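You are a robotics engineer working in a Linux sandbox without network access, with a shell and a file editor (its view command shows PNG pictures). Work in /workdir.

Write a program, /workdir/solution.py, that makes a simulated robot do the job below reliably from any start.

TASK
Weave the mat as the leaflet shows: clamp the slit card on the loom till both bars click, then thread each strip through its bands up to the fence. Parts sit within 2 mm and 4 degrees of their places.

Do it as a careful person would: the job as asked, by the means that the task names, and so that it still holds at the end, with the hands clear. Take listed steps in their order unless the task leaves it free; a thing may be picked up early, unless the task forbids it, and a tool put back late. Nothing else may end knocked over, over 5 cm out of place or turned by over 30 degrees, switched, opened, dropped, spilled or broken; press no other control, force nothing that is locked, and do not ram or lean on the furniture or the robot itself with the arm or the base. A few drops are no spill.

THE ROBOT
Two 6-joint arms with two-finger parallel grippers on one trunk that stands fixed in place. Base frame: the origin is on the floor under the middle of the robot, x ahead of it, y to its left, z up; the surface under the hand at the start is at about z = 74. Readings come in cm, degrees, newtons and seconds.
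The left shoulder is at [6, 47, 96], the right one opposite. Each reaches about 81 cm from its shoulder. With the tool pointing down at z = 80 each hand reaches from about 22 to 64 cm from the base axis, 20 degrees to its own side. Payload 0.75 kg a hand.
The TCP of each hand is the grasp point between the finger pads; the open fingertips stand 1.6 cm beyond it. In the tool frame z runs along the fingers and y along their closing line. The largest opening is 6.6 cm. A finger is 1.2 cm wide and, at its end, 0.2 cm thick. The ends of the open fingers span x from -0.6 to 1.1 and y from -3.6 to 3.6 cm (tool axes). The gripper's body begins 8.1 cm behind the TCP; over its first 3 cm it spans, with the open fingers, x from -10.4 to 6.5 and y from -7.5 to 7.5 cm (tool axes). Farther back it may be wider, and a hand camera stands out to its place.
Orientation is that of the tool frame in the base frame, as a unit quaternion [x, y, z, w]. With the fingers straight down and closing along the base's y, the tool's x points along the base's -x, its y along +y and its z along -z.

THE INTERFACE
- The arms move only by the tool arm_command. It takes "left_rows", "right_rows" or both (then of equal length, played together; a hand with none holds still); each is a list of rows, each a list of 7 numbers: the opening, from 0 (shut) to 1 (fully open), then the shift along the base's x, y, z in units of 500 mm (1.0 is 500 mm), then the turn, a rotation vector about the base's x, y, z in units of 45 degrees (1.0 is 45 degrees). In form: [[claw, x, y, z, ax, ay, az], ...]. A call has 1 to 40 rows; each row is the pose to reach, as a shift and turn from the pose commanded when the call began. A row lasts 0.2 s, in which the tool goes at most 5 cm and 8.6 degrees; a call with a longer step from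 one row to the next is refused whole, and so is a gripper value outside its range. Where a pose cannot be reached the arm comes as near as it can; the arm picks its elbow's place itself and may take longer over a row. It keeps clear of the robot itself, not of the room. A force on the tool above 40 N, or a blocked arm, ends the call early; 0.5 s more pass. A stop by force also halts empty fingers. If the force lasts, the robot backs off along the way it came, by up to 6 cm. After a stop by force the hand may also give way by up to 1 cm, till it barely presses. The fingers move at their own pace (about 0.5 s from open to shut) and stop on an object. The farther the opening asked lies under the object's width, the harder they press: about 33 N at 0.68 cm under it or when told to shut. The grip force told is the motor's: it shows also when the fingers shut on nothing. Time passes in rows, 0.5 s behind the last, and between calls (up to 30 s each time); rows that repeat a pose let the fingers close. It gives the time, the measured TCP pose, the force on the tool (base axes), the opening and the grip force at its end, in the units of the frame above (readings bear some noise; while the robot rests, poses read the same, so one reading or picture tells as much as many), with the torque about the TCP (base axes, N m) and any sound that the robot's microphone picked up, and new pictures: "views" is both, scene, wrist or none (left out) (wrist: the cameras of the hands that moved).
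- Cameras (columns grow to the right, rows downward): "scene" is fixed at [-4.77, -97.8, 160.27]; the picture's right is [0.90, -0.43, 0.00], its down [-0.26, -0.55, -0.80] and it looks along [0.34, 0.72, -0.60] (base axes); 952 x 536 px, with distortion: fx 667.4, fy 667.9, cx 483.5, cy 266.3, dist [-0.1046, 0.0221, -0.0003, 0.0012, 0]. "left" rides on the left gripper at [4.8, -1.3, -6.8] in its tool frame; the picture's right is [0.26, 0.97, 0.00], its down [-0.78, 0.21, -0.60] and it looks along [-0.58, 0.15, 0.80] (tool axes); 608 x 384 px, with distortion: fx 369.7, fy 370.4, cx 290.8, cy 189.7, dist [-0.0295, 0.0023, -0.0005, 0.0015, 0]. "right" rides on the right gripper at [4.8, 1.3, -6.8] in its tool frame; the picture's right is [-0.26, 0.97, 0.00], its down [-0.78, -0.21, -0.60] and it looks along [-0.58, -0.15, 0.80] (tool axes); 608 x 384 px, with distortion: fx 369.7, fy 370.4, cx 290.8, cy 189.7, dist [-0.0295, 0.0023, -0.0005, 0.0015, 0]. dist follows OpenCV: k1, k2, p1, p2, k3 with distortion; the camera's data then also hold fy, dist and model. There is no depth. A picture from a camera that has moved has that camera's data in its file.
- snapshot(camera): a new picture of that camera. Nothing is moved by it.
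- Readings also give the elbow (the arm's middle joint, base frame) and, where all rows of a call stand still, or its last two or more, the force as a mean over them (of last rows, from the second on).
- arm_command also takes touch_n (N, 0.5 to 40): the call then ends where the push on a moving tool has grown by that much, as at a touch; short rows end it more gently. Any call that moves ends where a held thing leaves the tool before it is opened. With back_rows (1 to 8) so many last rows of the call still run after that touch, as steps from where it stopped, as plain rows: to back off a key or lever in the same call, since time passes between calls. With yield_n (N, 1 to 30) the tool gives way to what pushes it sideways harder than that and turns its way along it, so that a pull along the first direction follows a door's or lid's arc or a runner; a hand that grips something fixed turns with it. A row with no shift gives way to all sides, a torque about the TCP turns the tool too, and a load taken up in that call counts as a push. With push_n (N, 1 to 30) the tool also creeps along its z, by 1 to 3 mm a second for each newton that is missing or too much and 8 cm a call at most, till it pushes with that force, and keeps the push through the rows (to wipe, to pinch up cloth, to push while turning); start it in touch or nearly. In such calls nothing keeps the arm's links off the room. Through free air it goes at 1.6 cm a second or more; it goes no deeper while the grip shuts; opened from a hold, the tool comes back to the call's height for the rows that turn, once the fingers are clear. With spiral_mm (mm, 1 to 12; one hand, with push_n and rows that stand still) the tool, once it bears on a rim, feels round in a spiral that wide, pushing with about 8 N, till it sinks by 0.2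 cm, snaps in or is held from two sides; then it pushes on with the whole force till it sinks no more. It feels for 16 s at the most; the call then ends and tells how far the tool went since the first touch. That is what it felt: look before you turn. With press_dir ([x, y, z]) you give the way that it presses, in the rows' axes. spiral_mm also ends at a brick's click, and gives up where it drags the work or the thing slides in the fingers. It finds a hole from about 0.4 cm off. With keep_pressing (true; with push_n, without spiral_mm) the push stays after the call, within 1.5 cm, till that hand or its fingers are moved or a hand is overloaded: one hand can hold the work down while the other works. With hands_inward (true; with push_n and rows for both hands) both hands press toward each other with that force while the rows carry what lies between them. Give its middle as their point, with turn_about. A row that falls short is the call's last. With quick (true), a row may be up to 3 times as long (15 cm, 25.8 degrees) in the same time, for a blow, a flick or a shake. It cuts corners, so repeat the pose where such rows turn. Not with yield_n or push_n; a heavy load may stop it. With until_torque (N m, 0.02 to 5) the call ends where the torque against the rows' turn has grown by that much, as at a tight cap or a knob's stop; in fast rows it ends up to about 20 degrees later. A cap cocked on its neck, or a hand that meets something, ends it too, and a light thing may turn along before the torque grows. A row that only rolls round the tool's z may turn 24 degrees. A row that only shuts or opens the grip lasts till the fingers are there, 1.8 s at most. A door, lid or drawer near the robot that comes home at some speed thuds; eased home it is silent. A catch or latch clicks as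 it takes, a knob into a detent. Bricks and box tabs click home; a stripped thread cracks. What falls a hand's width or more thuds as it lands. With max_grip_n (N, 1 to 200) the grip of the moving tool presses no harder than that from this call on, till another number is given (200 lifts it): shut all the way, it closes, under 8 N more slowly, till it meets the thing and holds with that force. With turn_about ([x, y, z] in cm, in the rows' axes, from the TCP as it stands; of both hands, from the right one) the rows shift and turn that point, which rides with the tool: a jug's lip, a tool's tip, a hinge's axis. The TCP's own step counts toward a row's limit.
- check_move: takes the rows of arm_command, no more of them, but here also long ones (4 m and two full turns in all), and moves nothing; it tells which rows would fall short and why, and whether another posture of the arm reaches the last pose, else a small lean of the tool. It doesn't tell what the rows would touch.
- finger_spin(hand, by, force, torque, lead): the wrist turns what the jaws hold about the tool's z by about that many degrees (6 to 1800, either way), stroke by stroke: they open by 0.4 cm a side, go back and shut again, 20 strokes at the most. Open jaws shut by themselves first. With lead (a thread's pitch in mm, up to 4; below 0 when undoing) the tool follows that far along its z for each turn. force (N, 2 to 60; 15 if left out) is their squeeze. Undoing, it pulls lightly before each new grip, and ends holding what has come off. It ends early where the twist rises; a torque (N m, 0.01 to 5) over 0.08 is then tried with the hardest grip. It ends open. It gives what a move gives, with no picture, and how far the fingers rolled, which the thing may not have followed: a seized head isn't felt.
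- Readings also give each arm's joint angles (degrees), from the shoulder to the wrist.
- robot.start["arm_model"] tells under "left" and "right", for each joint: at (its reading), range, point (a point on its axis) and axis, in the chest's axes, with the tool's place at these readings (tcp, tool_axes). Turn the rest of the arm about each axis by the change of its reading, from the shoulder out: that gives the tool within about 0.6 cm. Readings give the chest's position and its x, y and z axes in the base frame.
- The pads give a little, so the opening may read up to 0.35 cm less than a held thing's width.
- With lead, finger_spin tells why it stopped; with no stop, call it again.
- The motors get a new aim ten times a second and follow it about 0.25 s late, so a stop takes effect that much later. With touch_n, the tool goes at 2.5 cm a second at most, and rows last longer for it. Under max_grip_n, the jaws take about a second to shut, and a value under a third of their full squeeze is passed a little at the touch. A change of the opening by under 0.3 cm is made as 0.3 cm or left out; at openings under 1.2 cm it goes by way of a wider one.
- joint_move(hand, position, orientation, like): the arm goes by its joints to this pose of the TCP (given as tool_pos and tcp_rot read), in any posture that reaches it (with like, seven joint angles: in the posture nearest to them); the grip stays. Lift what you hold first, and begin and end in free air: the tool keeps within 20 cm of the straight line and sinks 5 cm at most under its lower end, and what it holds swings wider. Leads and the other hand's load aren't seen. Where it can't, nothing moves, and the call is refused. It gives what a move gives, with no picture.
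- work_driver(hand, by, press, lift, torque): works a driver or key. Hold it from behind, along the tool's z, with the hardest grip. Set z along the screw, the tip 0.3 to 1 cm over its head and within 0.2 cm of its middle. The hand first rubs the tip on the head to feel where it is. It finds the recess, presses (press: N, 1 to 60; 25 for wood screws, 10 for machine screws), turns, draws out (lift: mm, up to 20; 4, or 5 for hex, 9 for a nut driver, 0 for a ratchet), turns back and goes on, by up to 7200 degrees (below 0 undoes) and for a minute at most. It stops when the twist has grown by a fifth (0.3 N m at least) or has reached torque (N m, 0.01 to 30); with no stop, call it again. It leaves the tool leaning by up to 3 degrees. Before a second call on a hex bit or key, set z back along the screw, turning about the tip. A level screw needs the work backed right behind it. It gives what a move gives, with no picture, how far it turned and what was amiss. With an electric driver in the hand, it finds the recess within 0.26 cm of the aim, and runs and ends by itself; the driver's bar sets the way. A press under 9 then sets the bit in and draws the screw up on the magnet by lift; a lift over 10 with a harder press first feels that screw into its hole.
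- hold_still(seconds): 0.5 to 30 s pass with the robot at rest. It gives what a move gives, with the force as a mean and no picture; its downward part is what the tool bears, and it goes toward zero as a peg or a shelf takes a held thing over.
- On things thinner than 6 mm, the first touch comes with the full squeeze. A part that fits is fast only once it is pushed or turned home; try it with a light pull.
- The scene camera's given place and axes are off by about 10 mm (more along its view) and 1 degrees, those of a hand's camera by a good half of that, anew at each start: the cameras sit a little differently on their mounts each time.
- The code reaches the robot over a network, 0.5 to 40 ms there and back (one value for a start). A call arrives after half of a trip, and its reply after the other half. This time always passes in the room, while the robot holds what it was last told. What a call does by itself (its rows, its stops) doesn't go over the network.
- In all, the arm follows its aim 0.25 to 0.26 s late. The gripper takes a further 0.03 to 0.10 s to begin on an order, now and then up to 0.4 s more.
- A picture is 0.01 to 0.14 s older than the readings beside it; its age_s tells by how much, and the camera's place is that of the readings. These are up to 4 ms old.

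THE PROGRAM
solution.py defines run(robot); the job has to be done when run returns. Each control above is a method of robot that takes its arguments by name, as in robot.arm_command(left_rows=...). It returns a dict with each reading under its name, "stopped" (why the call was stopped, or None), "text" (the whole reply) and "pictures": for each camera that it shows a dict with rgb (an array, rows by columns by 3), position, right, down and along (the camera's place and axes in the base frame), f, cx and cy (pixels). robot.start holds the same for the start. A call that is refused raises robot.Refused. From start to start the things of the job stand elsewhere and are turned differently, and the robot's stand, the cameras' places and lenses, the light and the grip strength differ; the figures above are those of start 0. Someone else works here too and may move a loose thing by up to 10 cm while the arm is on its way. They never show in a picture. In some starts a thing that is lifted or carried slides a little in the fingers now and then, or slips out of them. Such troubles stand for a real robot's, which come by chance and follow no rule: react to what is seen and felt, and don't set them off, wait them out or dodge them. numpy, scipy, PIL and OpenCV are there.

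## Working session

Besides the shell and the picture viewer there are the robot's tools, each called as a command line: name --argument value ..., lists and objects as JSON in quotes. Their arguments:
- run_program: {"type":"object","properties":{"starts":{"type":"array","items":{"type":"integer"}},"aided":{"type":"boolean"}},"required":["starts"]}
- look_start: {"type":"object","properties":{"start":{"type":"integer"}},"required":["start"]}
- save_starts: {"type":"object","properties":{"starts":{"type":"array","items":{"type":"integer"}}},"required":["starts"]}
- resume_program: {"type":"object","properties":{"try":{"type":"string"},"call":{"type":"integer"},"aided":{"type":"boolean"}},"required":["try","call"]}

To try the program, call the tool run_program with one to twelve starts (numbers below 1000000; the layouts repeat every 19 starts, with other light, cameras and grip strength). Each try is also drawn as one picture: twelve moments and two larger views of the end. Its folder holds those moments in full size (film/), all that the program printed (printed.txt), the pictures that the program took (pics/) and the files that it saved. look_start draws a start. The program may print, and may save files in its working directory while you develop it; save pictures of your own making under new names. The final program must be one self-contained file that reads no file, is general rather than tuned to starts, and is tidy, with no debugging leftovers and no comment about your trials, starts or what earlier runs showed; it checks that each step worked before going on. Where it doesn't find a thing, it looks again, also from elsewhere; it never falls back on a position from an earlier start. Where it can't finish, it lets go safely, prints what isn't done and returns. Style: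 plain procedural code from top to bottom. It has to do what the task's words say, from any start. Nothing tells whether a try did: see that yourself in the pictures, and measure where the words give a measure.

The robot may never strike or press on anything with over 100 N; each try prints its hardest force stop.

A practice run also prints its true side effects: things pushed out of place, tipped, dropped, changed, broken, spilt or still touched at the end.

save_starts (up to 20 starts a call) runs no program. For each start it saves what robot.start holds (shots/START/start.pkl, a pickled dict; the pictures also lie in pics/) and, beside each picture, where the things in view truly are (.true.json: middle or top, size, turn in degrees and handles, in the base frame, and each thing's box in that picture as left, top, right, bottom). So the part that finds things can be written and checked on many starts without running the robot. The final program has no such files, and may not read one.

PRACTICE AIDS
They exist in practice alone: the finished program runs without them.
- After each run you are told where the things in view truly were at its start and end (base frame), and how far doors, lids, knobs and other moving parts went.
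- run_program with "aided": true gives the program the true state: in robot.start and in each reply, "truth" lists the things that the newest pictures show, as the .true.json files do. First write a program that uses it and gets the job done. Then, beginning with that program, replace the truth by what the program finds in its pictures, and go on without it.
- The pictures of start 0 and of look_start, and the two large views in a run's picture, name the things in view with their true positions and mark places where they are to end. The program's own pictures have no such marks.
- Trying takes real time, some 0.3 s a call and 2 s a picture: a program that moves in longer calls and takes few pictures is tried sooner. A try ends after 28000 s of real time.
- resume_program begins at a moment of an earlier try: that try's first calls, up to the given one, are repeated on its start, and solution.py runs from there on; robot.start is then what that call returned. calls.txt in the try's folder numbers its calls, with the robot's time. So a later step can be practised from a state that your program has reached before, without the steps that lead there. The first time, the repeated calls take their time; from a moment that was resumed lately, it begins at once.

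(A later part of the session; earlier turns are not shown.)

```bash
cd /workdir && grep -v -E "settle|make way|^ *[0-9.]+ #[0-9]+ \[" runs/011_start4/said.txt | cut -c1-135 | head -90
```

```text
   1.6 #4 found loom [52.06, -5.42, 77.49, -0.01, -0.03, 1.79] 0.77 677.43
   7.7 #6 found loom [50.4, -6.92, 77.64, 0.01, 0.01, 1.5] 0.76 1496.56
  18.8 #9 found loom [51.26, -7.21, 77.67, -0.01, 0.03, -0.49] 0.91 1494.04
  50.6 #18 left [0.82, -0.06, 0.24, -1.91, 0.79, 0.17] [0.59, -0.1, 0.06, -0.19, -0.02, 0.0] [50.94, -6.45, 77.67, 0.03, 0.0, 0.17]
  89.6 #29 right [0.53, 0.2, 0.07, -1.7, -1.62, 1.14] [0.01, 0.11, 0.07, -0.09, -0.15, 0.0] [50.96, -6.33, 77.67, 0.03, 0.0, 0.23]
  96.1 #31 look right () 
  96.1 #31 found red 1 [42.33, -27.67, 74.9, 0.0, -0.01, 2.31] 1.0 387.94
  96.1 #31 found red 2 [33.81, -36.21, 74.9, 0.0, -0.01, 0.73] 1.0 282.82
  96.1 #31 found blue 1 [56.76, -27.6, 74.9, -0.0, 0.0, 0.27] 1.0 625.26
  96.1 #31 found blue 2 [56.77, -27.58, 74.9, -0.0, -0.0, 0.27] 1.0 585.06
  96.1 #31 found yellow 1 [61.57, -27.53, 74.9, -0.01, 0.0, -1.74] 1.0 350.89
  96.1 #31 found yellow 2 [29.74, -34.61, 74.59, -6.48, -2.85, 178.11] 0.88 326.87
 108.1 #33 look right () 
 108.1 #33 found bar 1 [66.52, -27.4, 74.9, 0.01, -0.01, 3.22] 1.0 238.72
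 117.9 #35 look right () 
 130.4 #37 look left () 
 130.4 #37 found card [50.78, 14.49, 74.91, 0.03, 0.01, 2.02] 0.83 1403.19
 139.1 #39 look left () 
 139.1 #39 found bar 2 [66.25, 14.57, 74.9, -0.01, 0.01, 177.0] 1.0 236.46
 139.1 #39 JOB card on its pegs
 145.2 #41 found card [50.77, 14.71, 74.91, -0.06, -0.04, 2.3] 0.94 2229.96
 145.2 #41 on pegs? card [-0.05, 21.0, -2.78, -0.1, -0.06, 2.11]
 145.2 #41 pick card left 0.25 [-11.12, 0.75, 2.08, 119.27, -119.27, 15.7] 0.0
 156.4 #43 look left ('card',) 
 166.0 #51 look left ('card',) 
 166.0 #51 in hand [-0.0, -0.06, -0.05, -1.12, 0.07, -0.14] 0.04
 166.0 #51 low [0.0, 0.0, 0.0, 0.0, 0.0, 0.0]
 169.1 #53 look left ('card',) 
 181.6 #56 look right ('loom', 'card') 
 188.8 #58 look right ('loom', 'card') 
 193.2 #63 look right ('card',) 
 198.3 #69 surprise loom 42.92 [-0.04, 0.17, -0.19] [-1.17, -0.04, -0.02] 0.51
 198.3 #69 look right ('card',) 
 204.5 #76 look right ('card',) 
 204.5 #76 on pegs? card [-0.02, -0.2, 0.49, -0.95, -0.2, -0.09]
 222.9 #82 look right ('loom', 'card') 
 222.9 #82 on pegs? card [0.06, -0.04, 0.1, 0.82, 0.12, 0.0]
 222.9 #82 JOB bar 1 on the far pegs
 232.6 #84 found bar 1 [66.44, -27.27, 74.89, 0.0, -0.01, -176.65] 1.0 284.11
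 232.6 #84 on pegs? bar 1 [6.88, -21.09, -3.09, 0.02, 1.03, -176.84]
 232.6 #84 pick bar 1 right 4.76 [0.0, 2.88, 1.9, 116.4, -116.4, 20.53] 8.0
 238.0 #86 look right ('bar 1',) 
 247.3 #94 look right ('bar 1',) 
 247.3 #94 in hand [0.06, 0.15, -0.41, 0.44, 0.1, 0.81] 1.48
 247.3 #94 low [8.67, -0.0, 0.59, -18.82, 0.0, 179.01]
 250.2 #96 look right ('bar 1',) 
 259.7 #99 look left ('loom', 'bar 1') 
 269.4 #102 look left ('loom', 'bar 1') MISSED ['bar 1']
 278.1 #105 look left ('loom', 'bar 1') 
 284.0 #112 look left ('bar 1',) 
 289.0 #118 look left ('bar 1',) 
 294.9 #125 look left ('bar 1',) 
 294.9 #125 on pegs? bar 1 [0.29, 0.0, 0.96, -19.47, 1.28, 178.38]
 296.8 #127 look right ('bar 1',) 
 300.8 #129 look left ('loom', 'bar 1') 
 305.4 #131 look left ('loom', 'bar 1') 
 312.0 #138 look left ('bar 1',) 
 313.5 #140 look left ('bar 1',) 
 319.7 #147 look left ('bar 1',) 
 319.7 #147 on pegs? bar 1 [0.14, 0.05, 1.06, -19.2, 0.04, 178.84]
 321.8 #149 look right ('bar 1',) 
 332.1 #152 look left ('loom', 'bar 1') MISSED ['bar 1']
 339.3 #154 look left ('loom', 'bar 1') 
 345.9 #156 look left ('loom', 'bar 1') MISSED ['bar 1']
 351.6 #158 look left ('loom', 'bar 1') 
 357.9 #165 look left ('bar 1',) 
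 360.2 #168 look left ('bar 1',) 
 366.1 #175 look left ('bar 1',) 
 366.1 #175 on pegs? bar 1 [0.09, 0.0, 1.11, -18.96, 0.71, 178.74]
 368.1 #177 look right ('bar 1',) 
 377.5 #180 look left ('loom', 'bar 1') MISSED ['bar 1']
 387.3 #183 look left ('loom', 'bar 1') 
 397.9 #186 look left ('loom', 'bar 1') MISSED ['bar 1']
 407.8 #189 look left ('loom', 'bar 1') 
 412.4 #194 look left ('bar 1',) 
 414.9 #197 look left ('bar 1',) 
 420.8 #204 look left ('bar 1',) 
 420.8 #204 on pegs? bar 1 [0.05, -0.03, 0.88, 19.24, -0.98, -178.51]
 422.7 #205 TROUBLE the bar 1 does not go onto the pegs
 422.7 #205 CLEAR no way to set the bar 1 down
 447.1 #215 look right ('loom',) 
 455.0 #219 look right () 
 459.1 #221 look right () 
 467.0 #223 look left () 
 471.3 #225 look right () 
 475.0 #227 look left () 
 478.9 #229 look right () 
 483.5 #231 look right () 
 487.8 #233 look left () 
 491.5 #235 look right () 
```

```bash
cd /workdir; ls; wc -l src/*
```

```text
am1.py
am2.py
am3.py
am4.py
build.sh
crop.py
dev
ed.py
fake.py
fing.py
fing2.py
fing3.py
fing4.py
fing5.py
fits.py
geo1.py
geo2.py
geo3.py
lib.py
log.pkl
m1.py
m2.py
mont.py
moves.py
my
pics
runs
shots
show_truth.py
solution.py
src
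start0
t1.py
t10.py
t2.py
t3.py
t4.py
t5.py
t6.py
t7.py
t8.py
t9.py
   23 src/p0_debug.py
   66 src/p1_frames.py
  140 src/p2_shapes.py
  178 src/p3_edges.py
  145 src/p4_state.py
  144 src/p5_arms.py
  142 src/p6_plan.py
  156 src/p7_find.py
  160 src/p8_handle.py
  307 src/p9_task.py
   32 src/x4.py
   26 src/x5.py
   17 src/x6.py
   42 src/x7.py
   46 src/x_common.py
   88 src/x_common2.py
 1712 total
```

```bash
cd /workdir; cat src/p0*.py src/p1*.py src/p2*.py src/p3*.py
```

```text
import pickle, time, os, copy
DEBUG = dict(log=[], n=0, t=0, view=None, save=True)
def say(*a):
    print('%6.1f'%DEBUG['t'], '#%d'%DEBUG['n'], *[np.round(x,2).tolist() if isinstance(x,(np.ndarray,float)) else x for x in a],file=open('said.txt','a') if not os.path.exists('fake.py') else None)
def note_reply(reply):
    DEBUG['t']=reply['time']; DEBUG['n']+=bool(DEBUG['log'])
    DEBUG['log'].append(dict(n=DEBUG['n'],r={k:v for k,v in reply.items() if k!='pictures'},aim=dict(AIM),q=dict(JOINTS),bias=dict(BIAS),band=dict(BAND)))
    DEBUG['reply']=reply
    for l in reply['text'].split('\n'):
        if not l.startswith(('time','left_','right_','chest','stops so far','left joints','right joints')) and l.strip(): say('TEXT',l[:200])
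def note_view(view,picture):
    DEBUG['n']+= not any(picture is p for p in (DEBUG['reply'].get('pictures') or {}).values())
    view['id']=len(DEBUG['log'])
    DEBUG['log'].append(dict(n=DEBUG['n'],camera=view['camera'],picture=picture,fits=[],state=dump_state()))
def dump_state():
    return dict(POSE=dict(POSE),PARENT=dict(PARENT),SLOT=dict(SLOT),COV=COV.copy(),JOINTS=dict(JOINTS),GAP=dict(GAP),MODEL=list(MODEL),AIM=dict(AIM),CLAW=dict(CLAW),BIAS=dict(BIAS),BAND=dict(BAND))
def note_fit(view,name,fit,seen):
    if fit['due']==0: return
    DEBUG['log'][view['id']]['fits'].append(dict(name=name,seen=seen,**fit))
def finish_log():
    pickle.dump(DEBUG['log'],open('log.pkl','wb'))
def show(T):
    d=twist(T); return np.r_[d[:3],d[3:]/DEG]
"""Weaves the card mat: card onto the pegs, two bars clicked on, six strips threaded up to the fence.

Lengths are in cm and angles in radians. A pose is a 4 x 4 matrix.
"""
import cv2
import numpy as np
from scipy.spatial.transform import Rotation

HANDS = ('left', 'right')
OTHER = {'left': 'right', 'right': 'left'}
DEG = np.pi / 180
RNG = np.random.default_rng(0)


# ---------------------------------------------------------------- poses

def unit(v):
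    v = np.asarray(v, float)
    return v / np.linalg.norm(v, axis=-1, keepdims=True)


def frame(position, axes=np.eye(3)):
    T = np.eye(4)
    T[:3, :3], T[:3, 3] = axes, position
    return T


def shift(x=0, y=0, z=0):
    return frame([x, y, z])


def turn(axis, angle):
    i, j = {'x': (1, 2), 'y': (2, 0), 'z': (0, 1)}[axis]
    T = np.eye(4)
    T[i, i] = T[j, j] = np.cos(angle)
    T[j, i] = np.sin(angle)
    T[i, j] = -T[j, i]
    return T


def inv(T):
    return frame(-T[:3, :3].T @ T[:3, 3], T[:3, :3].T)


def step(d):
    """The motion with shift d[:3] and rotation vector d[3:]."""
    return frame(d[:3], cv2.Rodrigues(np.array(d[3:], float))[0])


def twist(T):
    """Shift and rotation vector of a motion."""
    return np.r_[T[:3, 3], Rotation.from_matrix(T[:3, :3]).as_rotvec()]


def apply(T, points):
    return np.asarray(points, float) @ T[:3, :3].T + T[:3, 3]


def adjoint(T):
    """Carries a small motion from frame T into the frame that T is given in."""
    A, (x, y, z) = np.zeros((6, 6)), T[:3, 3]
    A[:3, :3] = A[3:, 3:] = T[:3, :3]
    A[:3, 3:] = np.array([[0, -z, y], [z, 0, -x], [-y, x, 0]]) @ T[:3, :3]
    return A


# ---------------------------------------------------------------- shapes of the things
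# The loom's origin is on its top, amid the pegs, with y towards the fence. Each part has its
# origin in the middle of its underside, and the loom's axes when it is in its place.

TABLE_Z, BOARD_THICKNESS, LOOM_HEIGHT = 74., .9, 2.8
PEG_X, PEG_Y, PEG_HEIGHT = 8.6, 5., 1.3
PEGS = [(x, y) for x in (-PEG_X, PEG_X) for y in (-PEG_Y, PEG_Y)]
LANE_PITCH, PLATE_HEIGHT, PLATE_START, BANDS_START, FENCE_Y = 2.4, .21, -10.5, -7., 8.25
STOCK, CARD_HALF, BAR_HEIGHT, STRIP_HALF, TAB_HEIGHT = .15, 11.2, 1.4, 8.2, 2.04

COLOURS = {
    'table': (75, 73, 72), 'board': (125, 165, 135), 'wood': (235, 195, 130), 'wood side': (130, 98, 45),
    'walnut': (140, 95, 65), 'walnut side': (70, 45, 28), 'line': (235, 220, 195), 'brass': (175, 110, 20),
    'card': (235, 232, 226), 'card tab': (175, 172, 165), 'slit': (40, 40, 36), 'hole': (140, 150, 110),
    'red': (220, 80, 85), 'blue': (90, 145, 215), 'yellow': (240, 215, 95),
    'red tab': (140, 25, 30), 'blue tab': (25, 60, 125), 'yellow tab': (180, 140, 25),
    'finger': (38, 35, 30), 'unknown': (100, 100, 100)}
MATERIALS = list(COLOURS)
UNKNOWN = MATERIALS.index('unknown')
STUFF = np.array([material.split()[0] for material in MATERIALS])
WELL_LIT = np.array([not material.endswith('side') for material in MATERIALS])


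def flat(outline, z):
    return [(x, y, z) for x, y in outline]


def rect(x0, x1, y0, y1):
    return [(x0, y0), (x1, y0), (x1, y1), (x0, y1)]


def circle(x, y, radius, corners=8):
    radius /= np.cos(np.pi / corners)
    return [(x + radius * np.cos(a), y + radius * np.sin(a)) for a in np.arange(corners) * 2 * np.pi / corners]


def walls(low, high, material):
    return [([low[i - 1], low[i], high[i], high[i - 1]], material) for i in range(len(low))]


def prism(outline, z0, z1, top, side):
    return [(flat(outline, z1), top)] + walls(flat(outline, z0), flat(outline, z1), side)


def lane_x(lane):
    return (lane - 2.5) * LANE_PITCH


def board_faces():
    leaflet = [(19.75, 21, 0), (19.75, -21, 0), (39, -21, 26.5), (39, 21, 26.5)]
    return [(flat(rect(-18, 40, -30, 30), 0), 'board'), (leaflet, 'unknown')]


def loom_faces():
    outline = rect(-11.98, 11.98, -10.54, 9.48)
    faces = prism(outline, -2.4, 0, 'wood', 'wood side') + walls(flat(outline, -3), flat(outline, -2.4), 'unknown')
    faces += prism(rect(-7.4, 7.4, PLATE_START, -7.14), 0, PLATE_HEIGHT, 'walnut', 'walnut')
    faces += prism(rect(-7.4, 7.4, 7.14, FENCE_Y), 0, PLATE_HEIGHT, 'walnut', 'walnut')
    faces += prism(rect(-7.4, 7.4, FENCE_Y, 9.36), 0, .93, 'walnut', 'walnut side')
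    for x in np.arange(-3, 4) * LANE_PITCH:
        faces.append((flat(rect(x - .088, x + .088, -10.4, -7.22), PLATE_HEIGHT + .005), 'line'))
    for x, y in PEGS:
        foot, neck, tip = (flat(circle(x, y, r), z) for r, z in ((.255, 0), (.255, 1.09), (.127, PEG_HEIGHT)))
        faces += walls(foot, neck, 'brass') + walls(neck, tip, 'brass') + [(tip, 'brass')]
    return faces


def card_faces():
    faces = [(flat(rect(-CARD_HALF, CARD_HALF, BANDS_START, -BANDS_START), STOCK), 'card')]
    faces += [(flat(circle(x, y, .335), STOCK + .005), 'hole') for x, y in PEGS]
    for x in (-CARD_HALF, CARD_HALF - STOCK):
        faces += prism(rect(x, x + STOCK, -1.6, 1.6), 0, TAB_HEIGHT, 'card tab', 'card tab')
    arch, mouth = [(-1.48, STOCK), (-.92, .6), (.92, .6), (1.48, STOCK)], [(-1.6, STOCK), (1.6, STOCK), (.94, .56), (-.94, .56)]
    for lane in range(6):
        x = lane_x(lane)
        for y in BANDS_START + 2 * np.arange(1 - lane % 2, 7, 2):
            faces += walls([(x + u, y, z) for u, z in arch], [(x + u, y + 2, z) for u, z in arch], 'card')[1:]
            faces += [([(x + u, y, z) for u, z in mouth], 'slit'), ([(x + u, y + 2, z) for u, z in mouth[::-1]], 'slit')]
    return faces


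def bar_faces():
    return (prism(rect(-.8, .8, -6.6, 6.6), 0, BAR_HEIGHT, 'walnut', 'walnut side')
            + [(flat(circle(0, y, .33), BAR_HEIGHT + .005), 'slit') for y in (-PEG_Y, PEG_Y)])


def strip_faces(colour):
    end, side = STRIP_HALF, .84
    outline = [(-side, -end), (side, -end), (side, end - .89), (.3, end), (-.3, end), (-side, end - .89)]
    tab = prism(rect(-side, side, -end, STOCK - end), 0, TAB_HEIGHT, colour + ' tab', colour + ' tab')
    return prism(outline, .06, .18, colour, colour) + tab


def finger_faces(gap):
    """Both fingers in the tool's frame; their roots only hide what is behind them."""
    a, b, a2, b2 = (.9, 0, 1.6), (-.092, 0, 1.577), (.9, .177, 1.6), (-.092, .177, 1.577)
    c, d, e, f = (2.086, 2.83, -4.4), (-2.25, .595, -4.4), (2., .595, -4.4), (-2.25, 2.83, -4.4)
    blade = [[a, b, d], [a, d, e], [a, e, c], [a, c, a2], [a2, c, f, b2], [b, b2, f, d], [a, a2, b2, b]]
    root = [(-3., -4.), (-3., -8.), (3.6, -8.), (3.6, -5.7), (2.25, -3.9)]
    inner, outer = ([(x, y, z) for x, z in root] for y in (.45, 3.4))
    faces = [(face, 'finger') for face in blade] + walls(outer, inner, 'unknown') + [(inner, 'unknown')]
    return [([(x - .06, side * (y + gap / 2), z) for x, y, z in face[::side]], material)
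            for side in (1, -1) for face, material in faces]


def build(faces, spacing=.3):
    """A model from convex faces (corners anticlockwise from outside), with points along their edges."""
    corners = [np.array(face, float) for face, _ in faces]
    a, b = np.vstack(corners), np.vstack([np.roll(face, -1, 0) for face in corners])
    owner = np.repeat(np.arange(len(faces)), [len(face) for face in corners])
    length = np.linalg.norm(b - a, axis=1)
    count = np.maximum(1, np.round(length / spacing)).astype(int)
    edge = np.repeat(np.arange(len(a)), count)
    share = np.concatenate([(np.arange(n) + .5) / n for n in count])
    return dict(a=a, b=b, first=np.searchsorted(owner, np.arange(len(faces))),
                normal=unit([np.cross(face, np.roll(face, -1, 0)).sum(0) for face in corners]),
                material=np.array([MATERIALS.index(material) for _, material in faces]),
                points=a[edge] + share[:, None] * (b - a)[edge], along=unit(b - a)[edge],
                face=owner[edge], size=(length / count)[edge])


def kind(name):
    return name.split()[0]


def shape_of(name):
    """A thing's model, with the boxes (low and high corner) that the hands keep out of."""
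    if name == 'loom':
        pegs = [((x - .3, y - .3, 0), (x + .3, y + .3, PEG_HEIGHT)) for x, y in PEGS]
        return dict(build(loom_faces()), boxes=[((-12, -10.6, -3), (12, 9.5, .1)), ((-7.4, FENCE_Y, 0), (7.4, 9.4, 1))] + pegs)
    if name == 'card':
        tabs = [((x, -1.6, 0), (x + STOCK, 1.6, TAB_HEIGHT)) for x in (-CARD_HALF, CARD_HALF - STOCK)]
        return dict(build(card_faces()), boxes=[((-CARD_HALF, -7, 0), (CARD_HALF, 7, STOCK)), ((-7, -7, 0), (7, 7, .6))] + tabs)
    if kind(name) == 'bar':
        return dict(build(bar_faces()), boxes=[((-.8, -6.6, 0), (.8, 6.6, BAR_HEIGHT))])
    corner = (-.84, -STRIP_HALF, 0)
    return dict(build(strip_faces(kind(name))),
                boxes=[(corner, (.84, STRIP_HALF, STOCK)), (corner, (.84, STOCK - STRIP_HALF, TAB_HEIGHT))])


# ---------------------------------------------------------------- fitting shapes to pictures

def tone(rgb):
    """Log brightness and two log colour ratios: their steps hardly depend on the light."""
    mix = np.array([[.2, .2, .2], [.7, -.7, 0], [.4, .4, -.8]], np.float32)
    return np.log(np.asarray(rgb, np.float32) + 20) @ mix.T


TONES = tone(list(COLOURS.values()))


def prepare(picture):
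    """A view: the picture freed of lens distortion, with its camera matrix."""
    K = np.array([[picture['f'], 0, picture['cx']], [0, picture.get('fy', picture['f']), picture['cy']], [0, 0, 1]])
    rgb = np.ascontiguousarray(picture['rgb'], np.float32)
    size, lens = rgb.shape[1::-1], np.array(picture.get('dist', np.zeros(5)), float)
    maps = cv2.initUndistortRectifyMap(K, lens, None, K, size, cv2.CV_32FC1)
    rgb = cv2.remap(rgb, *maps, cv2.INTER_LINEAR, borderMode=cv2.BORDER_REPLICATE)
    return dict(rgb=cv2.GaussianBlur(rgb, (0, 0), .6), K=K, size=np.array(size), blurred={})


def project(view, points):
    K = view['K']
    return points[..., :2] / np.maximum(points[..., 2:], .1) * [K[0, 0], K[1, 1]] + K[:2, 2]


def rays(view, pixels):
    K = view['K']
    return np.c_[(pixels - K[:2, 2]) / [K[0, 0], K[1, 1]], np.ones(len(pixels))]


def in_sight(view, points):
    """Which points, given in the camera's frame, are in the picture and not behind the other arm."""
    pixel, (centres, radii) = project(view, points), view['arm']
    square, along = np.sum(points * points, 1)[:, None], points @ centres.T
    nearest = np.clip(along / square, 0, 1)
    free = np.sum(centres * centres, 1) - 2 * nearest * along + nearest ** 2 * square > radii ** 2
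    return (points[:, 2] > 1) & np.all((pixel > 4) & (pixel < view['size'] - 5), 1) & free.all(1)


def lookup(image, pixels):
    pixels = np.ascontiguousarray(pixels, np.float32)
    return cv2.remap(image, pixels, None, cv2.INTER_LINEAR, borderMode=cv2.BORDER_REPLICATE)


def cast(scene, ray):
    """Depth and material of what each ray meets first; scene lists models with their poses in the camera."""
    depth, material = np.full(len(ray), 1e4), np.zeros(len(ray), int)
    for model, T in scene:
        eye = inv(T)[:3, 3]
        r = (ray @ T[:3, :3]).astype(np.float32)
        sides = np.cross(model['a'] - eye, model['b'] - eye).astype(np.float32)
        height = np.sum(model['normal'] * (model['a'][model['first']] - eye), 1)
        face, i = np.nonzero(np.logical_and.reduceat(sides @ r.T <= 0, model['first']) & (height < -1e-6)[:, None])
        d = height[face] / np.minimum(np.sum(model['normal'][face] * r[i], 1), -1e-9)
        order = np.argsort(-d)
        order = order[d[order] < depth[i[order]]]
        depth[i[order]], material[i[order]] = d[order], model['material'][face[order]]
    return depth, material


def edge_geometry(view, model, T, ids):
    """Pixels of edge points, their outward normals, how they move with the model, and their lengths."""
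    X = model['points'][ids]
    P = apply(T, X)
    pixel = project(view, P)
    along = project(view, P + .01 * model['along'][ids] @ T[:3, :3].T) - pixel
    scale = np.linalg.norm(along, axis=1) + 1e-9
    normal = np.c_[-along[:, 1], along[:, 0]] / scale[:, None]
    z = np.maximum(P[:, 2], .1)[:, None, None]
    lens = view['K'][0, 0] / z * (T[:2, :3] - P[:, :2, None] / z * T[2, :3])
    return pixel, normal, np.concatenate([lens, np.cross(X[:, None], lens)], 2), 100 * scale * model['size'][ids]


def visible_edges(view, model, T, others):
    """The edge points that should show, with the expected step in tone; none at a crease or faint edge."""
    P = apply(T, model['points'])
    facing = np.sum(model['normal'][model['face']] * (inv(T)[:3, 3] - model['points']), 1) > 0
    ids = np.nonzero(facing & in_sight(view, P) & (model['material'][model['face']] != UNKNOWN))[0]
    if len(ids) == 0:
        return ids, None
    pixel, normal, _, _ = edge_geometry(view, model, T, ids)
    probes = np.vstack([pixel + offset * normal for offset in (-.4, .15, 1.5)])
    depth, met = (x.reshape(3, -1) for x in cast(others + [(model, T)], rays(view, probes)))
    own = model['material'][model['face'][ids]]
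    keep = (met[0] == own) & (met[1] != own) & np.all(met != UNKNOWN, 0) & (depth[1] > P[ids, 2] * .99)
    own, beyond = own[keep], met[1][keep]
    steps = TONES[own] - TONES[beyond] + 1e-6
    return ids[keep], unit(steps) * ((STUFF[own] != STUFF[beyond]) & (np.linalg.norm(steps, axis=1) > .25))[:, None]


def agreement(found, expected):
    """How well steps in tone agree, from 0 to 1. Shadows and gloss upset brightness, so hue may count alone."""
    hue = np.linalg.norm(expected[..., 1:], axis=-1)
    light, red, yellow = np.moveaxis(found, -1, 0)
    tint, in_hue = red * red + yellow * yellow, red * expected[..., 1] + yellow * expected[..., 2]
    strength = np.sqrt(light * light + tint)
    whole = np.where(expected.any(-1), light * expected[..., 0] + in_hue, .7 * strength) / (strength + .08)
    return np.maximum(np.maximum(whole, 0), (hue > .6) / (hue + .1) * in_hue / (np.sqrt(tint) + .1))


def contrast_score(view, pixel, normal, expected, blur):
    """How well the picture's steps in tone agree with the expected ones; one row of points per guess."""
    if blur not in view['blurred']:
        view['blurred'][blur] = cv2.GaussianBlur(tone(view['rgb']), (0, 0), .6 * blur)
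    image = view['blurred'][blur]
    found = lookup(image, pixel - blur * normal) - lookup(image, pixel + blur * normal)
    inside = np.all((pixel > 0) & (pixel < view['size'] - 1), -1)
    return np.mean(agreement(found, np.float32(expected)) ** 2 * inside, 1)


def find_edges(view, pixel, normal, expected, reach):
    """Offset along each normal to the best fitting edge, and how well that edge fits."""
    offsets = np.arange(-reach - 3., reach + 4)
    line = pixel[:, None] + offsets[None, :, None] * normal[:, None]
    side = (normal[:, ::-1] * [1, -1])[:, None]
    rgb = sum(lookup(view['rgb'], line + k * side) for k in (-1, 0, 1)) / 3
    tones = tone(rgb)
    fits = agreement(tones[:, :-4] - tones[:, 4:], expected[:, None])
    light = rgb ** 1.6 / 25
    slope = np.linalg.norm(light[:, 1:-3] - light[:, 3:-1], axis=2)
    fits = fits[:, 1:-1] * (slope[:, 1:-1] >= slope[:, :-2]) * (slope[:, 1:-1] > slope[:, 2:])
    best = np.argmax(fits ** 2 * np.exp(-.5 * (offsets[3:-3] / reach) ** 2), 1)
    row = np.arange(len(pixel))
    lo, mid, hi = (np.log(slope[row, best + k] + 1) for k in range(3))
    return offsets[3:-3][best] + np.clip(.5 * (hi - lo) / np.maximum(2 * mid - lo - hi, 1e-6), -.5, .5), fits[row, best]


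def narrow_down(view, model, T, cov, others):
    """Draws guesses from the pose's uncertainty and narrows them down to those that fit the picture."""
    mean, spread, prior = np.zeros(6), cov * 1.5, np.linalg.inv(cov)
    for _ in range(8):
        pose = T @ step(mean)
        ids, expected = visible_edges(view, model, pose, others)
        if len(ids) < 8:
            break
        pixel, normal, J, size = edge_geometry(view, model, pose, ids)
        sigma = np.sqrt(np.median(np.einsum('nij,jk,nik->n', J, spread, J)) / 2)
        if sigma < 1.5:
            break
        some = RNG.choice(len(ids), 150, p=size / size.sum())
        guesses = RNG.normal(size=(1200 if sigma > 6 else 400, 6)) @ np.linalg.cholesky(spread).T
        moved = pixel[some] + (guesses @ J[some].reshape(-1, 6).T).reshape(len(guesses), -1, 2)
        score = contrast_score(view, moved, normal[some], expected[some], 6 if sigma > 12 else 3 if sigma > 5 else 1.5)
        score -= .001 * np.sum((guesses + mean) @ prior * (guesses + mean), 1)
        best = guesses[np.argsort(-score)[:12]]
        mean, spread = mean + best[:5].mean(0), .7 * np.cov(best.T) + .04 * spread
    return mean


def fit_pose(view, model, T, cov, others):
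    """Fits a model's edges to the picture, starting from pose T with covariance cov.

    Gives the correction d, the evidence for it (info, pull), and the length and share of the edges found.
    """
    d, prior = narrow_down(view, model, T, cov, others), np.linalg.inv(cov)
    for reach in (5, 4, 3, 2, 2):
        pose = T @ step(d)
        if reach in (5, 3):
            ids, expected = visible_edges(view, model, pose, others)
        if len(ids) < 8:
            return dict(share=0., length=0., due=0.)
        pixel, normal, J, size = edge_geometry(view, model, pose, ids)
        offset, fits = find_edges(view, pixel, normal, expected, reach)
        J, size = np.einsum('ni,nij->nj', normal, J), np.minimum(size, 10)
        target = offset + J @ d
        for _ in range(4):
            weight = (fits > .3) * fits * size / 8 / (1 + ((target - J @ d) / (.45 * reach)) ** 2) ** 2
            info, pull = J.T @ (J * weight[:, None]), J.T @ (weight * target)
            d = np.linalg.solve(info + prior, pull)
    good = (fits > .3) & (np.abs(target - J @ d) < 1.3)
    firm = size * expected.any(1) * WELL_LIT[model['material'][model['face'][ids]]]
    lengthwise = np.abs(model['along'][ids, 1]) > .95
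    share = min((firm[good & way].sum() + 10) / (firm[way].sum() + 10) for way in (lengthwise, ~lengthwise))
    DEBUG['fit'] = (pixel, good)  #D
    return dict(d=d, info=info, pull=pull, share=share, length=firm[good].sum(), due=firm.sum())
```

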